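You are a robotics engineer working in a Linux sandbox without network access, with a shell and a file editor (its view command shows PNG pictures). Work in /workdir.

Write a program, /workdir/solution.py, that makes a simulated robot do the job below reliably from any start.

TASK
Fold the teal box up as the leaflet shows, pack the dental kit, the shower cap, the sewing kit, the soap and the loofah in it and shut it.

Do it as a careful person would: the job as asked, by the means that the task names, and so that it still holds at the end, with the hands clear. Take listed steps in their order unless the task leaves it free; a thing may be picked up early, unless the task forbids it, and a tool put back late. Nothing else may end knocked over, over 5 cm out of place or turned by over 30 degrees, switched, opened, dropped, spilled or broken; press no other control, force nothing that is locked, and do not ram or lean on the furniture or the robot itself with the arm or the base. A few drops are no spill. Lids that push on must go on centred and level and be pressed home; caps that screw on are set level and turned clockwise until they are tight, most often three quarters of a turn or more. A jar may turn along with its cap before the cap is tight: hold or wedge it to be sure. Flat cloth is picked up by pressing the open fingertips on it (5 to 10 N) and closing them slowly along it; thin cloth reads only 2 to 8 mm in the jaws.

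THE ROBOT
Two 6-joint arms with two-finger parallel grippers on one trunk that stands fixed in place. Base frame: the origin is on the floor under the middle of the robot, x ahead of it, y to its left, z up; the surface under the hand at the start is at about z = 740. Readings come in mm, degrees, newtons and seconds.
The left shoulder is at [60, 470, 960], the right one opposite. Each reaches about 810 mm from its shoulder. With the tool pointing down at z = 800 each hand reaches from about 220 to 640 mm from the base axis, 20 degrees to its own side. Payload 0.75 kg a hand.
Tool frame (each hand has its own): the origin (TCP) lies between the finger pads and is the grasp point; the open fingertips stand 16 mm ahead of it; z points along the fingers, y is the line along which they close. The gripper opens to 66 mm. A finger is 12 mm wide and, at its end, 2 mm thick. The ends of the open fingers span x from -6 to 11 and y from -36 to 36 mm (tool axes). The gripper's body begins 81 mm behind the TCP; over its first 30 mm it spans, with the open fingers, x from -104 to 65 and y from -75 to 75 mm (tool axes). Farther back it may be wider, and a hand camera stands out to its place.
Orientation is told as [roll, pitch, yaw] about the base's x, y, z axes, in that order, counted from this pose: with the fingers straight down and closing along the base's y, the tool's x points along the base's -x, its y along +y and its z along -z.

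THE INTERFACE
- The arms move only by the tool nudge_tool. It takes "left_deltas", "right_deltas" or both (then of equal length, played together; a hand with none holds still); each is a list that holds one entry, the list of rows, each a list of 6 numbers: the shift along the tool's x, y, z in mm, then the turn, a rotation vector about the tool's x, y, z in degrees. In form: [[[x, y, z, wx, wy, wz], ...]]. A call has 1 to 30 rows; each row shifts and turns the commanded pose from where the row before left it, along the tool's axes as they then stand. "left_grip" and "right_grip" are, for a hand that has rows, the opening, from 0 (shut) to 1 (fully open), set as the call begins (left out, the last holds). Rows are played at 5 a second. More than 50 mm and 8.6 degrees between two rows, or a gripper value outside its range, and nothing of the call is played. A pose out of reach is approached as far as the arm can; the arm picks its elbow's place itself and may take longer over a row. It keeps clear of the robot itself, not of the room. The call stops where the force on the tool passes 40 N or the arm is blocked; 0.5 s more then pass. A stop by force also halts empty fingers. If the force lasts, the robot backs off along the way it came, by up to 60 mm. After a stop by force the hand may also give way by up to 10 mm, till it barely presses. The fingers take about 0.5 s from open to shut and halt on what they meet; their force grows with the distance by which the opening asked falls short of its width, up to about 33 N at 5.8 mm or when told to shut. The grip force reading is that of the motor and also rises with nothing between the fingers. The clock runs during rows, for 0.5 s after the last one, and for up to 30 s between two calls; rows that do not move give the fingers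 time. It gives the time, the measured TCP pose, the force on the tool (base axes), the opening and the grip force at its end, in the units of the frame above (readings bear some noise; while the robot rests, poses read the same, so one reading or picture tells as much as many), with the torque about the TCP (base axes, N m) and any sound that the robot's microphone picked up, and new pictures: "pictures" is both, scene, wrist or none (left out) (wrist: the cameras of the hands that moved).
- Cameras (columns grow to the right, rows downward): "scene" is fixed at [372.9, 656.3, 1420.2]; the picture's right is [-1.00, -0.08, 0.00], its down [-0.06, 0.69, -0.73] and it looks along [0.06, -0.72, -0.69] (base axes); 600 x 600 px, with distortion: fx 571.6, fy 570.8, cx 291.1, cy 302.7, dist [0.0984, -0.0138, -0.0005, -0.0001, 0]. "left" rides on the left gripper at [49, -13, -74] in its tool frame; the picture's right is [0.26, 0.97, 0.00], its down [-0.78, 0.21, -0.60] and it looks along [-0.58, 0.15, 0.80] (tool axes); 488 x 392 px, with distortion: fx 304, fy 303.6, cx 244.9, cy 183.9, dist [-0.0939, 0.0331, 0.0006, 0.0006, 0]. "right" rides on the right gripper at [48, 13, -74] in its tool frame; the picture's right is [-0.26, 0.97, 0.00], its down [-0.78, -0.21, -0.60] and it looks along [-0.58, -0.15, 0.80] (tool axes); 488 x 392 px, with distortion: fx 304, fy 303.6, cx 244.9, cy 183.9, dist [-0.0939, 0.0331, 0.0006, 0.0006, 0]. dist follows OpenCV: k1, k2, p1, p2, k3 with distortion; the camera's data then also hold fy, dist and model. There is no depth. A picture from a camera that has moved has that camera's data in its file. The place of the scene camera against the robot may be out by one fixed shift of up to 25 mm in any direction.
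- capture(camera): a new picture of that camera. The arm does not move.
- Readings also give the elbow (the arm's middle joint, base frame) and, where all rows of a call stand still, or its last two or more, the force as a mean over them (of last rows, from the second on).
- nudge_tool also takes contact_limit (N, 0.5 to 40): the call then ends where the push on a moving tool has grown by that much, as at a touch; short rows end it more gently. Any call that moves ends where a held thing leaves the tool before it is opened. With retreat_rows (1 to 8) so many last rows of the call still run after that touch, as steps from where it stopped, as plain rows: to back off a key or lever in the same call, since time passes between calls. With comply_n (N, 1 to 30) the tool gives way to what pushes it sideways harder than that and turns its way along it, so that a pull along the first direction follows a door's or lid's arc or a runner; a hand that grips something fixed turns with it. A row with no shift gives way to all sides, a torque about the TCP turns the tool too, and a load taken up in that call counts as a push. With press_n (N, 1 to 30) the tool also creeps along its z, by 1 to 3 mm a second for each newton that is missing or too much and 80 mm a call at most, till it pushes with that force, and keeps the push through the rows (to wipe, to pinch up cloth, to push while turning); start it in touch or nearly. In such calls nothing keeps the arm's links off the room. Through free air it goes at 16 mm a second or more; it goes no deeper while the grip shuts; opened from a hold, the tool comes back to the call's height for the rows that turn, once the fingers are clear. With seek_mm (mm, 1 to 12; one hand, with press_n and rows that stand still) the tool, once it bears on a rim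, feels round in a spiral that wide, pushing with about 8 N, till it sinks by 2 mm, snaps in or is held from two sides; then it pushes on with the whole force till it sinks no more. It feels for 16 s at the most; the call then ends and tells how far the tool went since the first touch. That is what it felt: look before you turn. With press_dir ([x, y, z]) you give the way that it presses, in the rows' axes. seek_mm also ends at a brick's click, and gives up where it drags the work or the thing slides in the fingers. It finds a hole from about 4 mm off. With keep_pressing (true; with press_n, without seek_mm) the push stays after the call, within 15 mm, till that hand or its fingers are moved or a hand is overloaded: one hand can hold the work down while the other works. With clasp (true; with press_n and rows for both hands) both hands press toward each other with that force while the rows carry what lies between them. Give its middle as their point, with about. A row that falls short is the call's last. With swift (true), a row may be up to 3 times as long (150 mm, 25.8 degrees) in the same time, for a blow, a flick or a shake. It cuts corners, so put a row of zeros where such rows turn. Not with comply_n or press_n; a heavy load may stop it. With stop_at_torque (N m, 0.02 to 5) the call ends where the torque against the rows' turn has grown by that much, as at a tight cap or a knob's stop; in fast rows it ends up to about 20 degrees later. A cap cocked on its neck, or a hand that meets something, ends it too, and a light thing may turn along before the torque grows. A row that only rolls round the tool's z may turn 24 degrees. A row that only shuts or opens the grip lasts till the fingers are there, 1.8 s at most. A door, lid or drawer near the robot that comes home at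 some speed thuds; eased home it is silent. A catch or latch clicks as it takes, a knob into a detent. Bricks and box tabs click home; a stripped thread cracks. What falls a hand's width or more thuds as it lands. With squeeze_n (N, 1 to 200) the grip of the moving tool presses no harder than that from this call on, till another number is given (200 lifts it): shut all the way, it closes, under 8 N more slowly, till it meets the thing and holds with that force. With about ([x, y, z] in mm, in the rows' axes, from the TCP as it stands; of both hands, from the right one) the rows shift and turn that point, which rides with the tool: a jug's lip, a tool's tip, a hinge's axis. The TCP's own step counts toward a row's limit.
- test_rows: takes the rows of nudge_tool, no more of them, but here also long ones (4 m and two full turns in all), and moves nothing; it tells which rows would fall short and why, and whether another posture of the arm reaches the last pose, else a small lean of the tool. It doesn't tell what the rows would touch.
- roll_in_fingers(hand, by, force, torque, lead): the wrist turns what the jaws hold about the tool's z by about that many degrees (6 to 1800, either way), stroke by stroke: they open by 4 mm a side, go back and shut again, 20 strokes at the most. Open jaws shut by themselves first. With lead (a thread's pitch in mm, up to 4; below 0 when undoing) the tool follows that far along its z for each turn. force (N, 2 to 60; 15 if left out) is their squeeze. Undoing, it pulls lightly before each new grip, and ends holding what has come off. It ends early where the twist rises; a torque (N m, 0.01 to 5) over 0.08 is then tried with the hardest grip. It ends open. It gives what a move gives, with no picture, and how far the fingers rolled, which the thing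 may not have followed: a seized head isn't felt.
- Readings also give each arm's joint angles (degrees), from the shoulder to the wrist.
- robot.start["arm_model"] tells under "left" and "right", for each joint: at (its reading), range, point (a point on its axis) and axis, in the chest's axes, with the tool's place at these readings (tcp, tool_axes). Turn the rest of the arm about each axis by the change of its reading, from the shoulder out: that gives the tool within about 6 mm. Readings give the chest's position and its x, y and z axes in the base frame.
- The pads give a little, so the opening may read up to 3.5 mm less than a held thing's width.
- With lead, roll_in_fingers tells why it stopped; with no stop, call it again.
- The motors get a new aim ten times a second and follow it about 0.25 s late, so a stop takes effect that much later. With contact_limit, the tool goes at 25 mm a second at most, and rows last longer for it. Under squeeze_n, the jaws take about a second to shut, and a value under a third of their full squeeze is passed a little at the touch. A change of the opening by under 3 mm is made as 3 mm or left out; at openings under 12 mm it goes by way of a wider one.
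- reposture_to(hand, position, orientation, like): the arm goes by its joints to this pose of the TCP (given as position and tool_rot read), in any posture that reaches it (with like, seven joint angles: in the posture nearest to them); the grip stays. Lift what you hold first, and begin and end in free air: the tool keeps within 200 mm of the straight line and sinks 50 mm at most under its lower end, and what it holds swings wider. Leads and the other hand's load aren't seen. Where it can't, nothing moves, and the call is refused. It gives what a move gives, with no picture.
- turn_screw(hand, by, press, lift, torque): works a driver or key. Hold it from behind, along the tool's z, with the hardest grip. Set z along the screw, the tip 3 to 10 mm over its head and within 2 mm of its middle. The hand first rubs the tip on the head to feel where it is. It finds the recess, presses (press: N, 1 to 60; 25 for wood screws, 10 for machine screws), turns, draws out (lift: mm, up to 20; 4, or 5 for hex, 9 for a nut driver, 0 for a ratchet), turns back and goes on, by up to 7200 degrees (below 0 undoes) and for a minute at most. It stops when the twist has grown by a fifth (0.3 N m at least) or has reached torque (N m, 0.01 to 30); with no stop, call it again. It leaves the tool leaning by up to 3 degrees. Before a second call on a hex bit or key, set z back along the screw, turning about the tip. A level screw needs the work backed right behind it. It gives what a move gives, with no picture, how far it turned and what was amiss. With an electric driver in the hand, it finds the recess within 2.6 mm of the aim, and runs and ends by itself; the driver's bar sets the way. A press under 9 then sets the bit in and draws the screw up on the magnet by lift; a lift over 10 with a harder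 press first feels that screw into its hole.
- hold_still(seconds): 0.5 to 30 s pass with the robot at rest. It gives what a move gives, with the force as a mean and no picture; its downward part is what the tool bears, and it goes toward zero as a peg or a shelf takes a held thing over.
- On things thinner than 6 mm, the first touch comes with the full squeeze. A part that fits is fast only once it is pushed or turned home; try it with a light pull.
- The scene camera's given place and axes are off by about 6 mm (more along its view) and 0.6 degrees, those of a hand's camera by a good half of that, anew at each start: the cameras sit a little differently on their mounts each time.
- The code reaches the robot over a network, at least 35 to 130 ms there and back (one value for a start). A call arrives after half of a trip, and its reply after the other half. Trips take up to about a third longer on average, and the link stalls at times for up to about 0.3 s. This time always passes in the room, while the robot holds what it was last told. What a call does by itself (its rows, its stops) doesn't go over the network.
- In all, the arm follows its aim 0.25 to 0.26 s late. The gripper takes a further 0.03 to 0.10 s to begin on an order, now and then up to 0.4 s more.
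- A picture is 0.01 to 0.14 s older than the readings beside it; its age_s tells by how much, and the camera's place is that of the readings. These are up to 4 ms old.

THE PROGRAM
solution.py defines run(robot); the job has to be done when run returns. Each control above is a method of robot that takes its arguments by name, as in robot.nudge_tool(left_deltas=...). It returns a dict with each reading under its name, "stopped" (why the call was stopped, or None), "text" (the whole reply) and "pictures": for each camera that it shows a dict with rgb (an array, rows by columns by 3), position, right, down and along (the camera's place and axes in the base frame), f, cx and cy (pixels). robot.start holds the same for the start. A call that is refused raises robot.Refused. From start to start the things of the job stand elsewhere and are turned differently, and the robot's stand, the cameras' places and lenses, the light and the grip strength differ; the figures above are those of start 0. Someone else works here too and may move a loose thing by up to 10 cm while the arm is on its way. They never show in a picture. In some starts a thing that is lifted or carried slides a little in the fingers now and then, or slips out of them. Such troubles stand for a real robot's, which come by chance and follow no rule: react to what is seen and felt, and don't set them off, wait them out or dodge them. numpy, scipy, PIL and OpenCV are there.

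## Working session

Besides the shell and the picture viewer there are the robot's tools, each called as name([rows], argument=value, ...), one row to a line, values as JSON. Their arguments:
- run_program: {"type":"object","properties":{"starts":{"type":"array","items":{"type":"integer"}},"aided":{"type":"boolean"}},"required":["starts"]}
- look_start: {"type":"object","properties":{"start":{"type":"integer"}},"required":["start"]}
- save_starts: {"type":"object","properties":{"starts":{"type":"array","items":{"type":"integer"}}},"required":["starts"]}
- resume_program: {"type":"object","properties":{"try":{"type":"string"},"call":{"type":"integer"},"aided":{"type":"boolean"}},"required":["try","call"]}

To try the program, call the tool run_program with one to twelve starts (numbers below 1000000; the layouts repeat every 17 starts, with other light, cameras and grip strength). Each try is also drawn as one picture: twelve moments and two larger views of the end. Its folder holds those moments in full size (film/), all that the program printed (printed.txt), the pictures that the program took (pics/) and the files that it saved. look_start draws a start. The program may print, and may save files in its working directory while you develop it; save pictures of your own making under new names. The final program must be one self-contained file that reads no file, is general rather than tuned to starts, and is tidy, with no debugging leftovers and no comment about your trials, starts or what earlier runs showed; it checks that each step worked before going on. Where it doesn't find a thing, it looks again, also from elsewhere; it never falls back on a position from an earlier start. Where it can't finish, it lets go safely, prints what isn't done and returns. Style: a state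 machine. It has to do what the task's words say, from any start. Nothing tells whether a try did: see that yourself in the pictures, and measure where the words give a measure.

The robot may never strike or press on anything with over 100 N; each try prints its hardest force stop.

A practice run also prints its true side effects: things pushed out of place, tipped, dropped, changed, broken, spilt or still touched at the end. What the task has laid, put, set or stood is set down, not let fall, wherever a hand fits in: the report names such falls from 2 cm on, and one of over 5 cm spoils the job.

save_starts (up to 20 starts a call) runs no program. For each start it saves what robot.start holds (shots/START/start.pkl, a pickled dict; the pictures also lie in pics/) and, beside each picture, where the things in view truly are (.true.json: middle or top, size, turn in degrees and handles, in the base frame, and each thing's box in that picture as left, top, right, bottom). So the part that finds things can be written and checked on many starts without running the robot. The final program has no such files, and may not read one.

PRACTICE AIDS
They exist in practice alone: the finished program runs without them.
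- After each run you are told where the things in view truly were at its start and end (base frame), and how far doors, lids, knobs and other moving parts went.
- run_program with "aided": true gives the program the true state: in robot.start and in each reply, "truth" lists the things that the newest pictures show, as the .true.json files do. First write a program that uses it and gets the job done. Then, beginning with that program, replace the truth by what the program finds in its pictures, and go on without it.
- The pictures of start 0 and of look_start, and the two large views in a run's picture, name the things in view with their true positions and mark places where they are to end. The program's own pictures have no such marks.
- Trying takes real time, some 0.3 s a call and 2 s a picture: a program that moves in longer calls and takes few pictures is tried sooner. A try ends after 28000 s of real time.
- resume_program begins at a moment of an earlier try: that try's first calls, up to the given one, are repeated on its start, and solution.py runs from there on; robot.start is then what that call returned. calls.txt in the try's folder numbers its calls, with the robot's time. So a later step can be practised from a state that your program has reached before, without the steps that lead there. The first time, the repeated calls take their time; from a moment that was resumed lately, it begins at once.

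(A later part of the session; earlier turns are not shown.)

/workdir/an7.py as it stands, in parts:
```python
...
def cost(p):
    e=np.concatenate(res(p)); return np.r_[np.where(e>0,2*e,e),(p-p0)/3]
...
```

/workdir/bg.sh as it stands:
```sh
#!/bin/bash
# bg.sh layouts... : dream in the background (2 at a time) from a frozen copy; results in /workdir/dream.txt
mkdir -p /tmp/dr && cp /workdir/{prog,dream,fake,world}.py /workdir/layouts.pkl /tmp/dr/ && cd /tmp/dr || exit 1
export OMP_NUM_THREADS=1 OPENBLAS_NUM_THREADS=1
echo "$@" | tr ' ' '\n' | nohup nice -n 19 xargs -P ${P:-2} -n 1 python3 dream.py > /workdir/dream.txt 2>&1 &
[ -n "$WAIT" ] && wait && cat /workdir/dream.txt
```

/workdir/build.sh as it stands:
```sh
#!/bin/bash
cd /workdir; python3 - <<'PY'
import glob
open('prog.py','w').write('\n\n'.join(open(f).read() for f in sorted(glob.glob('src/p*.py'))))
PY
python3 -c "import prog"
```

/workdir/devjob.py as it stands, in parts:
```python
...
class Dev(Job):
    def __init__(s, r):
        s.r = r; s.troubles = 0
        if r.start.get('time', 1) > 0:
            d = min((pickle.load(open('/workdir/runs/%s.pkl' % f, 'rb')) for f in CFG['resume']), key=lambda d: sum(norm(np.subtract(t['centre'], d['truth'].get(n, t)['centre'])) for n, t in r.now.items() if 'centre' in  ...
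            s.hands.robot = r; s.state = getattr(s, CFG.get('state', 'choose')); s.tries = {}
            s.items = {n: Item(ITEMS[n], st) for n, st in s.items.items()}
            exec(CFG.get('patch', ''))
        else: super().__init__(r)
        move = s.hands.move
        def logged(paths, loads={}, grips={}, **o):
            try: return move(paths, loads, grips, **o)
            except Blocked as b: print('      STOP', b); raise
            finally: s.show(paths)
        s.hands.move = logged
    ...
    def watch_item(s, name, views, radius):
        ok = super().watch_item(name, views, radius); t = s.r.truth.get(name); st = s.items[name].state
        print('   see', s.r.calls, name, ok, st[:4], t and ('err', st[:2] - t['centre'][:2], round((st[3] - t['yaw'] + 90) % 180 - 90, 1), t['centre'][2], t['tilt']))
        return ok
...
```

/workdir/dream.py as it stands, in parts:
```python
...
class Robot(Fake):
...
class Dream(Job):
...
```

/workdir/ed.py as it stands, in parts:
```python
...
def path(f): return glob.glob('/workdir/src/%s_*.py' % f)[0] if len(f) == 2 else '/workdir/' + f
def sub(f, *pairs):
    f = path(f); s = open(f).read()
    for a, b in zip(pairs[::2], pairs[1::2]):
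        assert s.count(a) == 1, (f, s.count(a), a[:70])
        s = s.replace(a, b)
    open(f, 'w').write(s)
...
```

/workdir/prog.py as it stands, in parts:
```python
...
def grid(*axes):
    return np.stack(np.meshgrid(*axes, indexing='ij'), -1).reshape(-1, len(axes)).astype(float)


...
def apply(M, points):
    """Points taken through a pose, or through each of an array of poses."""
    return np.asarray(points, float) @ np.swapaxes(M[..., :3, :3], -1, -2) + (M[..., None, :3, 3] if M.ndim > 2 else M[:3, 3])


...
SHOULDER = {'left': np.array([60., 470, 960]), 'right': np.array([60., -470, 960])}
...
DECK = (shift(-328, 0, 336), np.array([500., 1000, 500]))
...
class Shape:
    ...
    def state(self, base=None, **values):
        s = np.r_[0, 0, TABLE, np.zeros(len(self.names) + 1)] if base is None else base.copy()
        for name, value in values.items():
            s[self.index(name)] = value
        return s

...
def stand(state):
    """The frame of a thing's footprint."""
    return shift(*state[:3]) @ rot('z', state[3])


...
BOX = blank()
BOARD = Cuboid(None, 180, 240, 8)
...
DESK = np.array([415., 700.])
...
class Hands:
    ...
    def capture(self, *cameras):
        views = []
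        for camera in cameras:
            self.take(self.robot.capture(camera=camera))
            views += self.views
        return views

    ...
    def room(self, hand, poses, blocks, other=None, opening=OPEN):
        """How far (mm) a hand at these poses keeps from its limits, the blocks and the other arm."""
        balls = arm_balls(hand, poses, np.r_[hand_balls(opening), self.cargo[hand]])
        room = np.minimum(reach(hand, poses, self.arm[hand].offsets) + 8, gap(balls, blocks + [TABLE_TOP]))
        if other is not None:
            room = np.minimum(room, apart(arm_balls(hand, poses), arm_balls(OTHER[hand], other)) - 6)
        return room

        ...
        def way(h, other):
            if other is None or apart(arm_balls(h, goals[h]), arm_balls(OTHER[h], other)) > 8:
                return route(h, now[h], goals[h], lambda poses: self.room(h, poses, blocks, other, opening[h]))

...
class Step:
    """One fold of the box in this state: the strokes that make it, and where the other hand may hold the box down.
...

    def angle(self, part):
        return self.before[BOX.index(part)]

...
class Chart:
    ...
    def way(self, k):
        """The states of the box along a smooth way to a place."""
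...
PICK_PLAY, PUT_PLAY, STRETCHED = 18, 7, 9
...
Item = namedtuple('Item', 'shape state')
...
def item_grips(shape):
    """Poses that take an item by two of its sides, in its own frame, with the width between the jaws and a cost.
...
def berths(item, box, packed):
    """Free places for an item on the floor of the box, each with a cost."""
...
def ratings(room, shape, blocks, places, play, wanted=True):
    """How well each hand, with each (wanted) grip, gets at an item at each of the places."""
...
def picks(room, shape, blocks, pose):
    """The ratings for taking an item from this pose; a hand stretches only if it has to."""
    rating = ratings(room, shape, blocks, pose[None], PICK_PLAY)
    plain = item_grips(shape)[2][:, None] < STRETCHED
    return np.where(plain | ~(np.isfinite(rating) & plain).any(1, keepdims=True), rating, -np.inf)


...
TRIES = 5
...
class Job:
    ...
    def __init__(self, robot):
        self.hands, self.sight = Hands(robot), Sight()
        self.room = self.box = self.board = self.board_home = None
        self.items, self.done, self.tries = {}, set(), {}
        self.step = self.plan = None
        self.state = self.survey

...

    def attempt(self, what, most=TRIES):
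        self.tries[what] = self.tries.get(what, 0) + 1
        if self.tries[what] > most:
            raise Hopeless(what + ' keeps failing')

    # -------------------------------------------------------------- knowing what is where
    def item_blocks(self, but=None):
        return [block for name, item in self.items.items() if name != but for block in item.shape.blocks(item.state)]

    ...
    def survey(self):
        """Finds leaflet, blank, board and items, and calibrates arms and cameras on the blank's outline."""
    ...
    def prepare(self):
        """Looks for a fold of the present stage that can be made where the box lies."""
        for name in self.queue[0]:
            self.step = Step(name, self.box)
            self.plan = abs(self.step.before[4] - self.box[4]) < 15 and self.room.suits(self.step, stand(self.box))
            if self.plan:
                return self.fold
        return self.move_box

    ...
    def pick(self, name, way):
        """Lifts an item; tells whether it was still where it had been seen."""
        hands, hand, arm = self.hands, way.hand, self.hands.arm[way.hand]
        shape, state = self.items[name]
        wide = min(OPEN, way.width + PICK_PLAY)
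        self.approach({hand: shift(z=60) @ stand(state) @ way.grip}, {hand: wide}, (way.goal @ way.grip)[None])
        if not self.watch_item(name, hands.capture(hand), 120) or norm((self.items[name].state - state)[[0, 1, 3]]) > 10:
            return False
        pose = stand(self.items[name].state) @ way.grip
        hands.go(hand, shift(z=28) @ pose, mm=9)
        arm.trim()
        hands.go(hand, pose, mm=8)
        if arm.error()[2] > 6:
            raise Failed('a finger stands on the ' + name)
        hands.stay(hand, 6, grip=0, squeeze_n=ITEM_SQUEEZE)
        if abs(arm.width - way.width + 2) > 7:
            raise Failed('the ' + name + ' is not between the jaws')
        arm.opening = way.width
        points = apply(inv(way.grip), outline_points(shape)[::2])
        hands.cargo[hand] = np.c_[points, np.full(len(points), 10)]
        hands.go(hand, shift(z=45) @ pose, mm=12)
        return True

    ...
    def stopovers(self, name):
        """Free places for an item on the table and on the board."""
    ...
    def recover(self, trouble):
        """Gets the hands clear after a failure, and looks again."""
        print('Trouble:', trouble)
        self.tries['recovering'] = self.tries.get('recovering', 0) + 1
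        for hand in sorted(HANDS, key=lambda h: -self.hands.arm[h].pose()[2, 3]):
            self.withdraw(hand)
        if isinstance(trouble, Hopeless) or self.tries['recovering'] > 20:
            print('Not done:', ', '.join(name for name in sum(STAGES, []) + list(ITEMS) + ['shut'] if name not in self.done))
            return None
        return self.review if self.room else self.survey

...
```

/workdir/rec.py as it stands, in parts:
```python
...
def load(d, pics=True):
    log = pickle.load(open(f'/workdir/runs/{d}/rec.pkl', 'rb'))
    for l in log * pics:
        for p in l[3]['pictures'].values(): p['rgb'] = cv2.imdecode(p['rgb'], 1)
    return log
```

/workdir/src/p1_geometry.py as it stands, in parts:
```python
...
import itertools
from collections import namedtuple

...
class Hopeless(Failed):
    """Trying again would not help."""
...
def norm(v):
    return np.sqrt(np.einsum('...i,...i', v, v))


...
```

```bash
cd /workdir && cat world.py dream.py fake.py; cat /tmp/a.py; cat flow.sh brief.sh; cat ed.py
```

```text
import pickle
LEAF = pickle.load(open('/workdir/leaflets.pkl', 'rb'))
BOARD = {0: (359,-322,85), 1: (309,-355,158), 2: (530,-71,-25), 3: (545,-130,-136), 4: (501,-302,-2), 5: (542,-89,-137), 6: (501,-42,142), 7: (425,-362,101), 8: (530,-60,-54), 9: (540,5,-68), 10: (580,-50,31), 11: (560,-110,-139), 12: (580,55,133), 13: (595,-5,-32), 14: (545,-10,-19), 15: (475,-355,-118), 16: (551,-56,-68)}
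BOX = {0: (330,3,-4), 1: (349,67,-27), 4: (421,94,26), 7: (379,50,11), 15: (381,82,17), 2: (274,194,43), 3: (317,129,52), 5: (270,149,43), 6: (290,231,44), 8: (287,174,38), 9: (312,274,55), 10: (301,294,48), 11: (308,230,29), 12: (296,210,80), 13: (307,138,56), 14: (302,229,54), 16: (304,206,80)}
EDGE = {s: (0, 190) if s in (0, 1, 4, 7, 15) else (45, 310 / 2 ** .5) for s in range(17)}
SIDE={0:655,1:632,2:770,3:815,4:640,5:770,6:690,7:653,8:715,9:750,10:740,11:770,12:765,13:810,14:740,15:650,16:695}
FRONT={0:190,1:168,2:167,3:170,4:225,5:180,6:178,7:215,8:185,9:245,10:220,11:160,12:180,13:165,14:170,15:205,16:172}
def desk(n):
    import numpy as np
    a=0 if n in (0,1,4,7,15) else 45; x,y=FRONT[n]+415,700-SIDE[n]; c,s=np.cos(np.radians(a)),np.sin(np.radians(a))
    return np.array([c*x-s*y,s*x+c*y,740.,a])
"""The state machine on a kinematic robot with ideal perception and ideal folds."""
import os, sys, time, pickle, traceback
import prog
from prog import *
from fake import Fake
from world import BOX as BX, BOARD as BD, LEAF, desk
np.set_printoptions(precision=0, suppress=True, linewidth=200)
LAY = pickle.load(open('layouts.pkl', 'rb'))
Arm.setpoint = lambda s, M, load: fk(s.name, ik(s.name, M) - s.offsets)
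Hands.capture = lambda s, *c: (setattr(s.robot, 'pics', s.robot.pics + len(c)), [])[1]
Sight.fit = lambda s, shape, views, state, *a: (state, 0, 999)
Sight.follow = lambda s, shape, views, state, *a: (state.copy(), 0, 999)
Sight.agreement = lambda s, shape, views, states: np.zeros(len(states))
class Robot(Fake):
    pics = 0
    def nudge_tool(s, **k):
        r = super().nudge_tool(**k)
        for h in HANDS:
            if k.get(h + '_grip') == 0:
                s.w[h] = 2.5
                if k.get('squeeze_n') == ITEM_SQUEEZE:
                    it = min(s.job.items.values(), key=lambda i: norm(i.state[:3] - s.job.hands.arm[h].aim[:3, 3]))
                    s.w[h] = it.shape.size[int(abs(stand(it.state)[:3, 1] @ s.cmd[h][:3, 1]) > .7)] - 2
            s.low = min(getattr(s, 'low', 99), reach(h, s.cmd[h], 0))
        s.clicks = 1
        return dict(s.reply(), text='click')
class Dream(Job):
    def survey(s):
        rng = np.random.default_rng(s.n); s.offs = {h: rng.uniform(-1, 1, 6) * [1.4, .3, .4, 2.7, 3.3, 3.5] * (s.n > 16) for h in HANDS}
        for h in HANDS: s.hands.arm[h].offsets = s.offs[h]; s.hands.arm[h].aim = s.hands.arm[h].pose()
        n = s.n % 17; s.box = BOX.state(x=BX[n][0], y=BX[n][1], yaw=BX[n][2]); s.board = BOARD.state(x=BD[n][0], y=BD[n][1], yaw=BD[n][2])
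        for name, shape in ITEMS.items():
            t = LAY[n][1].get(name)
            if t: s.items[name] = Item(shape, shape.state(x=t['centre'][0], y=t['centre'][1], z=748, yaw=t['yaw']))
            else: s.done.add(name); s.say('NO ' + name)
        s.room = Room(desk(n), np.array([*LEAF[n][:2], TABLE, LEAF[n][2]]), s.offs); s.refresh_room()
        return s.choose
    def choose(s):
        if set(sum(STAGES, [])) <= s.done and not getattr(s, 'kept', 0):
            s.kept = 1; st = s.state; s.state = s.step = s.plan = None; pickle.dump(s, open('/workdir/dreams/%d.pkl' % s.n, 'wb')); s.state = st
        return super().choose()
    def say(s, t): s.log.append(t)
    def push_board(s, goal, tol): s.say('board%s' % (goal - s.board[:2])); super().push_board(goal, tol); s.say('left%.0f' % norm(goal - s.board[:2]))
    def slide_along(s, hand, path, press, push):
        super().slide_along(hand, path, press, push); s.say('%s:%s%.0f' % ('drag' if press > 5 else 'push', hand[0], np.degrees(np.arccos(-path[0][2, 2]))))
        if press < 5:
            d = path[-1][:2, 3] - path[0][:2, 3]; d *= 1 - 12 / norm(d); s.board[:2] += d
            for it in s.items.values(): it.state[:2] += d
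    def move_box(s):
        r = super().move_box(); s.say('->%s' % s.box[[0, 1, 3, 4]]); return r
    def set_out(s):
        r = super().set_out(); s.say('=>%s' % s.box[[0, 1, 3]]); return r
    def fold(s):
        s.say('%s:%s%.0f' % (''.join(w[0] for w in s.step.name.split('_')), s.plan.hand[0].upper(), s.plan.margin)); return super().fold()
    def put(s, n, way):
        super().put(n, way); s.say(n[:2] + ':' + way.hand[0] + '%.0f' % np.degrees(np.arccos(-way.grip[2, 2] * .99999)) + ('' if in_box(s.items[n], s.box) else '~'))
    def pinch_along(s, hand, path): s.say(hand[0] + '>'); super().pinch_along(hand, path)
    def recover(s, t): s.say('TROUBLE(%s)' % t); return super().recover(t)
if __name__ == '__main__':
    import io, contextlib
    for n in map(int, sys.argv[1:]):
        r = Robot(n % 17); t = time.time(); j = Dream(r); r.job = j; j.n = n
        if os.environ.get('PACK'): j = pickle.load(open('/workdir/dreams/%d.pkl' % n, 'rb')); r = j.hands.robot; j.state = j.choose
        j.log = []
        try:
            with contextlib.redirect_stdout(io.StringIO()): j.run()
        except Exception: traceback.print_exc()
        print(n, ' '.join(j.log).replace('. ', ' ').replace('.]', ']').replace('  ', ' '), '| DONE' if 'shut' in j.done else '| FAIL', 'sim %.0f calls %d pics %d cpu %.0f low %.0f' % (r.t, r.calls // 2, r.pics, time.time() - t, r.low), flush=True)
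"""Kinematic stand-in for the robot: no pictures after the start."""
import prog, pickle, numpy as np
from prog import *
class Fake:
    class Refused(Exception): pass
    def __init__(s, n):
        s.start = pickle.load(open(f'/workdir/shots/{n % 17}/start.pkl', 'rb')); s.t = 0; s.calls = 0
        s.cmd = {h: Arm(h, s.start).reported for h in HANDS}; s.w = {h: 66. for h in HANDS}; s.trace = []
    def reply(s):
        s.calls += 1; r = dict(s.start, pictures={}, text='', stopped=None, time=s.t)
        for h, M in s.cmd.items():
            r[h + '_position'] = M[:3, 3].tolist(); r[h + '_tool_rot'] = Rotation.from_matrix((M @ DOWN)[:3, :3]).as_euler('xyz', degrees=True).tolist(); r[h + '_gripper_width'] = s.w[h]
        return r
    def capture(s, camera): return s.reply()
    def reposture_to(s, **k): return s.reply()
    def nudge_tool(s, **k):
        for h in HANDS:
            for row in k.get(h + '_deltas', [[]])[0]:
                assert norm(np.array(row[:3])) <= 50 and norm(np.array(row[3:])) <= 8.6
                s.cmd[h] = s.cmd[h] @ twist(np.array(row)); n = len(k[h + '_deltas'][0])
            if h + '_grip' in k: s.w[h] = 66 * k[h + '_grip']
        s.t += .2 * n + .6
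        return s.reply()
if __name__ == '__main__':
    import time
    for n in range(17):
        r = Fake(n); t = time.time()
        try: prog.run(r)
        except Failed as e: print(e)
        print(n, 'sim %.0f calls %d cpu %.1f' % (r.t, r.calls, time.time() - t))
import sys; sys.path.insert(0,'/workdir')
from dream import *
import __main__; __main__.Dream=Dream; __main__.Robot=Robot
for n in range(17):
    r=Robot(n); j=Dream(r); j.n=n; j.log=[]; j.survey(); out=[]
    for name,(shape,st) in j.items.items():
        o=[]
        for blocks in (j.item_blocks(name),[]):
            p=picks(j.room,shape,blocks,stand(st))[...,0]; o.append('/'.join('%d'%np.isfinite(x).sum() for x in p))
        out.append('%s %s (%s)'%(name[:2],*o))
    if n not in (0,1,4,7,15): print(n,'  '.join(out))
#!/bin/bash
# flow.sh NNN : one paragraph for each start of a run
for d in /workdir/runs/$1*; do echo "## $(basename $d)"; grep -v -E '^      [0-9]|^   see|^      STOP' $d/out.txt | sed -E 's/^== ([0-9]+) t[0-9]+ real[0-9]+ (fold )?/\1:/; s/ (left|right) margin /(\1 /; s/\((l|r)[a-z]+ ([0-9]+)/(\1\2)/; s/ \(the readings are.*//; s/; the commanded pose.*//; s/the force on the tool passed its limit at/F/; s/right_/r/g; s/left_/l/g; s/front_ear/fe/g; s/back_ear/be/g; s/move_box/mv/; s/^Not done.*/GAVE UP/' | cut -c1-160 | tr '\n' ' '; echo; done
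#!/bin/bash
# brief.sh run : states, troubles and the last sighting of each state
grep -v '^      [0-9]' /workdir/runs/$1/out.txt | sed -e 's/np.float64//g; s/array//g; s/  */ /g' | awk '/^ see [0-9]+ box/{last=$0; next} {if(last!="")print last; last=""; print} END{if(last!="")print last}' | cut -c1-${2:-200}
import glob
def path(f): return glob.glob('/workdir/src/%s_*.py' % f)[0] if len(f) == 2 else '/workdir/' + f
def sub(f, *pairs):
    f = path(f); s = open(f).read()
    for a, b in zip(pairs[::2], pairs[1::2]):
        assert s.count(a) == 1, (f, s.count(a), a[:70])
        s = s.replace(a, b)
    open(f, 'w').write(s)
def block(f, start, end, new):
    f = path(f); s = open(f).read(); assert s.count(start) == 1, (f, s.count(start), start)
    i = s.index(start); j = s.index(end, i + 1) if end else len(s)
    open(f, 'w').write(s[:i] + new + s[j:])
```

```bash
cd /workdir && python3 - <<'E'
from ed import *
sub('p8', """    def attempt(self, what, most=TRIES):
        self.tries[what] = self.tries.get(what, 0) + 1
        if self.tries[what] > most:
            raise Hopeless(what + ' keeps failing')
""", """    def attempt(self, what, most=TRIES):
        self.tries[what] += 1
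        if self.tries[what] > most:
            raise Hopeless(what + ' keeps failing')
""", "self.items, self.done, self.tries = {}, set(), {}", "self.items, self.done, self.tries = {}, set(), Counter()",
"self.tries['recovering'] = self.tries.get('recovering', 0) + 1", "self.tries['recovering'] += 1",
"""        if not self.watch_item(name, hands.capture(hand), 120) or norm((self.items[name].state - state)[[0, 1, 3]]) > 10:
            return False
""", """        if not self.watch_item(name, hands.capture(hand), 120) or norm((self.items[name].state - state)[[0, 1, 3]]) > 10:
            self.tries['doubting the ' + name] += 1
            if self.tries['doubting the ' + name] % 3:
                return False
            self.items[name] = Item(shape, state)
""", "self.step = Step(name, self.box)\n", "self.step = Step(name, self.box)\n            self.step.vary(self.tries['getting to ' + name] // 2)\n")
sub('p1', "from collections import namedtuple", "from collections import Counter, namedtuple")
sub('p6', """    def angle(self, part):
        return self.before""", """    def vary(self, failures):
        """Shakes up the costs, so that what has failed is tried in another way."""
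        self.cost = self.cost + np.random.default_rng(failures).uniform(0, 6 * min(failures, 2), self.cost.shape)

    def angle(self, part):
        return self.before""")
sub('devjob.py', "s.tries = {}", "s.tries = Counter()")
E
./build.sh; time python3 /tmp/a.py; python3 - <<'E'
import pickle
L=pickle.load(open('/workdir/layouts.pkl','rb'))
for n in (9,10,12,13):
    print(n, {k:(v['centre'][:2],v['yaw']) for k,v in L[n][1].items() if 'centre' in v})
E
```

```text
2 de 4/0 (4/0)  sh 4/14 (4/14)  se 0/6 (0/6)  so 2/26 (2/26)  lo 0/20 (0/20)
3 de 0/8 (0/8)  sh 0/4 (0/4)  se 0/24 (0/24)  so 1/3 (1/3)  lo 2/21 (2/22)
5 de 0/8 (0/8)  sh 0/2 (0/2)  se 0/17 (0/17)  so 2/2 (2/2)  lo 3/17 (3/17)
6 de 2/18 (2/18)  sh 4/6 (4/6)  se 8/2 (8/2)  so 2/3 (2/4)  lo 4/1 (4/1)
8 de 16/0 (16/0)  sh 3/4 (3/4)  se 0/3 (0/3)  so 2/20 (2/20)  lo 0/22 (0/22)
9 de 18/0 (18/0)  sh 8/2 (8/2)  se 4/6 (4/6)  so 16/12 (16/12)  lo 4/20 (4/20)
10 de 0/4 (0/4)  sh 2/5 (2/5)  se 0/2 (0/2)  so 0/3 (0/3)  lo 0/2 (0/2)
11 de 0/8 (0/8)  sh 0/2 (0/2)  se 0/15 (0/15)  so 1/2 (1/2)  lo 1/15 (1/15)
12 de 2/0 (2/0)  sh 2/2 (2/2)  se 4/2 (4/2)  so 4/0 (4/0)  lo 6/0 (6/0)
13 de 16/0 (16/0)  sh 3/2 (3/2)  se 0/0 (0/0)  so 4/8 (4/8)  lo 0/6 (0/6)
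14 de 6/0 (6/0)  sh 6/6 (6/6)  se 2/2 (2/2)  so 4/20 (4/20)  lo 0/14 (0/14)
16 de 2/0 (2/0)  sh 4/4 (4/4)  se 0/6 (0/6)  so 6/20 (6/20)  lo 0/24 (0/24)  File "<stdin>", line 22
    return self.before""", """    def vary(self, failures):
                           ^^^^^^^^^^^^^^^^^^^^^^^^^^^^^^^^
SyntaxError: invalid syntax. Perhaps you forgot a comma?

real	0m32.894s
user	0m32.510s
sys	0m0.188s
Traceback (most recent call last):
  File "<stdin>", line 4, in <module>
KeyError: 'yaw'
```

```bash
cd /workdir && python3 - <<'E'
from ed import *
sub('p8', """        self.tries[what] = self.tries.get(what, 0) + 1
""", """        self.tries[what] += 1
""", "self.items, self.done, self.tries = {}, set(), {}", "self.items, self.done, self.tries = {}, set(), Counter()",
"self.tries['recovering'] = self.tries.get('recovering', 0) + 1", "self.tries['recovering'] += 1",
"""        if not self.watch_item(name, hands.capture(hand), 120) or norm((self.items[name].state - state)[[0, 1, 3]]) > 10:
            return False
""", """        if not self.watch_item(name, hands.capture(hand), 120) or norm((self.items[name].state - state)[[0, 1, 3]]) > 10:
            self.tries['doubting the ' + name] += 1
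            if self.tries['doubting the ' + name] % 3:
                return False
            self.items[name] = Item(shape, state)
""", "self.step = Step(name, self.box)\n", "self.step = Step(name, self.box)\n            self.step.vary(self.tries['getting to ' + name] // 2)\n")
sub('p1', "from collections import namedtuple", "from collections import Counter, namedtuple")
sub('p6', '''    def angle(self, part):
        return self.before''', '''    def vary(self, failures):
        """Shakes up the costs, so that what has failed is tried in another way."""
        self.cost = self.cost + np.random.default_rng(failures).uniform(0, 6 * min(failures, 2), self.cost.shape)

    def angle(self, part):
        return self.before''')
sub('devjob.py', "s.tries = {}", "s.tries = Counter()")
E
./build.sh; python3 - <<'E'
import pickle
L=pickle.load(open('/workdir/layouts.pkl','rb'))
for n in (9,10,12,13):
    print(n, {k:(v['centre'][:2],v.get('yaw')) for k,v in L[n][1].items() if 'yaw' in v})
E
```

```text
Traceback (most recent call last):
  File "<stdin>", line 4, in <module>
KeyError: 'centre'
```

look_start(start=13)

```text
time: 0.0
left_position: [348.1, 230.0, 982.4]
left_tool_rot: [0.5, 0.7, -0.1]
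left_wrist_force: [0.1, -0.2, -0.6]
left_wrist_torque: [-0.03, 0.0, 0.02]
left_gripper_width: 66.1
left_gripper_force: 0.1
left_joint angles: [39.8, 5.2, 0.0, 98.6, 0.1, 77.1, 39.6]
left_elbow: [126.0, 415.0, 1252.8]
right_position: [335.4, -107.6, 1002.0]
right_tool_rot: [-0.7, 0.6, 0.3]
right_wrist_force: [0.3, -0.2, 0.0]
right_wrist_torque: [0.0, -0.06, -0.03]
right_gripper_width: 66.1
right_gripper_force: 0.0
right_joint angles: [52.8, 20.1, 0.0, 73.6, 0.0, 87.3, 52.4]
right_elbow: [156.0, -343.1, 1221.0]
chest position: [0.0, -0.1, 959.9]
chest axes: [[1.0, 0.0004, 0.0], [-0.0004, 1.0, 0.0], [0.0, 0.0, 1.0]]
pictures: runs/078_start13/pics/000_scene.png, runs/078_start13/pics/000_right.png, runs/078_start13/pics/000_left.png
```

View /workdir/runs/078_start13/pics/000_scene.png

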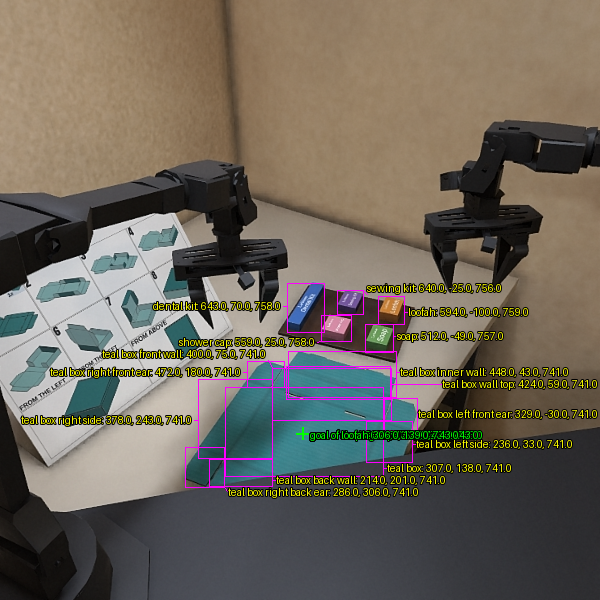

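```bash
cd /workdir && python3 - <<'E'
import pickle
L=pickle.load(open('/workdir/layouts.pkl','rb'))
for n in (9,10,12,13):
    print(n, {k:(v['centre'][:2],v.get('yaw')) for k,v in L[n][1].items() if 'yaw' in v and 'centre' in v})
E
```

```text
9 {'teal box': ([312.0, 274.0], 55.0), 'dental kit': ([627.0, 40.0], -68.0), 'shower cap': ([533.0, 54.0], -68.0), 'sewing kit': ([569.0, -35.0], -68.0), 'soap': ([451.0, 21.0], -68.0), 'loofah': ([487.0, -68.0], -68.0)}
10 {'teal box': ([301.0, 294.0], 48.0), 'dental kit': ([532.0, 27.0], 31.0), 'shower cap': ([532.0, -68.0], 31.0), 'sewing kit': ([615.0, -19.0], 31.0), 'soap': ([577.0, -144.0], 31.0), 'loofah': ([659.0, -95.0], 31.0)}
12 {'teal box': ([296.0, 210.0], 80.0), 'dental kit': ([514.0, -6.0], 133.0), 'shower cap': ([607.0, 15.0], 133.0), 'sewing kit': ([541.0, 85.0], 133.0), 'soap': ([671.0, 75.0], 133.0), 'loofah': ([606.0, 145.0], 133.0), 'welcome box leaflet': ([629.0, 454.0], -48.0)}
13 {'teal box': ([307.0, 138.0], 56.0), 'dental kit': ([643.0, 70.0], -32.0), 'shower cap': ([559.0, 25.0], -32.0), 'sewing kit': ([640.0, -25.0], -32.0), 'soap': ([512.0, -49.0], -32.0), 'loofah': ([594.0, -100.0], -32.0)}
```

```bash
cd /workdir && WAIT=1 ./bg.sh 13 12 9 10 | cut -c1-900
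```

```text
13 r:L28 ->[307 138 56  0] TROUBLE(no room can be made) | FAIL sim 45 calls 30 pics 10 cpu 22 low 34
9 r:L13 ->[312 274 55  0] board[ 78 -92] push:l30 left0 l> ->[392 162 79  0] l:R28 rfe:L20 lfe:L17 lbe:L13 l> ->[408 130 157  0] rbe:L28 f:L28 i:L28 t:L28 l> ->[376 66 25  0] b:R28 l> ->[520 -30 49 36] rw:L28 lw:R22 f:L28 l> =>[392 162 25] board[-77 91] push:r42 left0 l> =>[408 178 25] l> =>[408 194 25] l> =>[408 210 25] l> =>[408 194 25] l> =>[408 210 25] l> =>[408 194 25] TROUBLE(moving the box for packing keeps failing) | FAIL sim 659 calls 372 pics 157 cpu 215 low 13
12 drag:l0 ->[312 242 80  0] r:L24 ->[312 242 80  0] board[ 51 -109] push:l30 left0 l> ->[360 162 170  0] l:L28 rfe:L28 lfe:L28 lbe:L28 l> ->[424 146 134  0] rbe:L26 f:L28 i:L28 t:L28 l> ->[376 258 170  0] b:L28 f:R28 l> ->[312 290 212 36] rw:R28 lw:L28 l> =>[328 290 200] board[-51 108] push:r42 left0 l> =>[328 290 194] l> =>[328 290 200] l> =>[328 290 194] l> =>[328 290 200] l> =>[328 290 194] l> =>[328 290 200] TROUBLE(moving the box for packing keeps failing) | FAIL sim 664 calls 378 pics 160 cpu 250 low 18
10 r:L23 l> ->[413 246 144  0] l:L24 rfe:L28 lfe:L28 rbe:L28 lbe:L25 l> ->[317 102 174  0] f:L28 i:L28 t:L28 l> ->[349 86 24  0] b:R28 l> ->[509 182 90 36] rw:L28 lw:R28 l> ->[589 278 126 36] f:R28 l> =>[333 102 -18] l> =>[333 118 -24] l> =>[333 102 -18] l> =>[333 118 -24] l> =>[333 102 -18] l> =>[333 118 -24] l> =>[333 102 -18] TROUBLE(moving the box for packing keeps failing) | FAIL sim 633 calls 351 pics 150 cpu 235 low 17
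```

```bash
cd /workdir && cat > top.py <<'E'
"""Top view of a job's state."""
from prog import *
def draw(j, extra=(), pts=(), name='v/a.png', scale=.6):
    W=int(1500*scale); H=int(1000*scale); im=np.full((H,W,3),255,np.uint8)
    def px(p): p=np.asarray(p); return np.int32(np.c_[(750-p[...,1])*scale,(950-p[...,0])*scale])
    def poly(p,c,fill=False):
        h=cv2.convexHull(px(p)); cv2.fillConvexPoly(im,h,c) if fill else cv2.polylines(im,[h],True,c,1)
    def blocks(B,c,fill=False):
        for M,h in B: poly(apply(M,grid((-1,1),(-1,1),(-1,1))*h),c,fill)
    blocks([DECK],(220,220,220),True); blocks([(j.room.desk,np.r_[DESK,0])],(0,0,0)); blocks(j.room.fixtures,(90,90,90)); blocks(BOARD.blocks(j.board),(30,60,110))
    blocks(BOX.blocks(j.box),(140,140,0)); blocks(j.item_blocks(),(200,0,200),True); blocks(extra,(0,0,255))
    for at in SHOULDER.values():
        for r in (594,730): cv2.circle(im,tuple(map(int,px(at[None])[0])),int(r*scale),(0,180,0),1)
    for p,c in pts:
        for q in px(p): cv2.circle(im,tuple(map(int,q)),2,c,-1)
    return im
E
cat > /tmp/b.py <<'E'
import sys; sys.path.insert(0,'/workdir')
from dream import *
import top
import __main__; __main__.Dream=Dream; __main__.Robot=Robot
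ims=[]
for n,b in ((9,(408,178,25)),(10,(333,102,-18)),(12,(328,290,200)),(13,None)):
    r=Robot(n); j=Dream(r); j.n=n; j.log=[]; j.survey()
    if b:
        k=pickle.load(open('dreams/%d.pkl'%n,'rb')); j.box=BOX.state(k.box,x=b[0],y=b[1],yaw=b[2],tilt=0)
        name='dental kit'; item=j.items[name]; others=j.item_blocks(name); blocks=BOX.blocks(j.box,['base'])+others
        goals,costs=berths(item,j.box,others); st=j.stopovers(name); g,w,gc=item_grips(item.shape)
        pick=picks(j.room,item.shape,blocks,stand(item.state))
        put=ratings(j.room,item.shape,blocks,goals,PUT_PLAY,gc<STRETCHED)
        there=ratings(j.room,item.shape,blocks,st,PICK_PLAY,np.isfinite(pick[...,0])|np.isfinite(put).any(-1))
        a=np.isfinite(pick+there).any((0,1)); b=np.isfinite(there+put.max(-1,keepdims=True)).any((0,1))
        print(n,len(st),a.sum(),b.sum(),(a&b).sum(),np.isfinite(put).any(-1).sum(1), gc[np.isfinite(pick[...,0]).any(0)])
        ims.append(top.draw(j,pts=[(st[:,:3,3],(150,150,150)),(st[a,:3,3]+[5,0,0],(0,0,255)),(st[b,:3,3]-[5,0,0],(255,0,0))],scale=.45))
    else: ims.append(top.draw(j,scale=.45))
cv2.imwrite('v/a.png',np.vstack([np.hstack(ims[:2]),np.hstack(ims[2:])]))
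E
python3 /tmp/b.py
```

```text
9 63 3 9 0 [10  0] [19. 19. 18. 18. 22. 22. 21. 21. 25. 25. 25. 25. 21. 21. 20. 20. 24. 24.]
10 301 4 143 0 [10  0] [6. 6. 4. 4.]
12 118 0 31 0 [10  0] []
```

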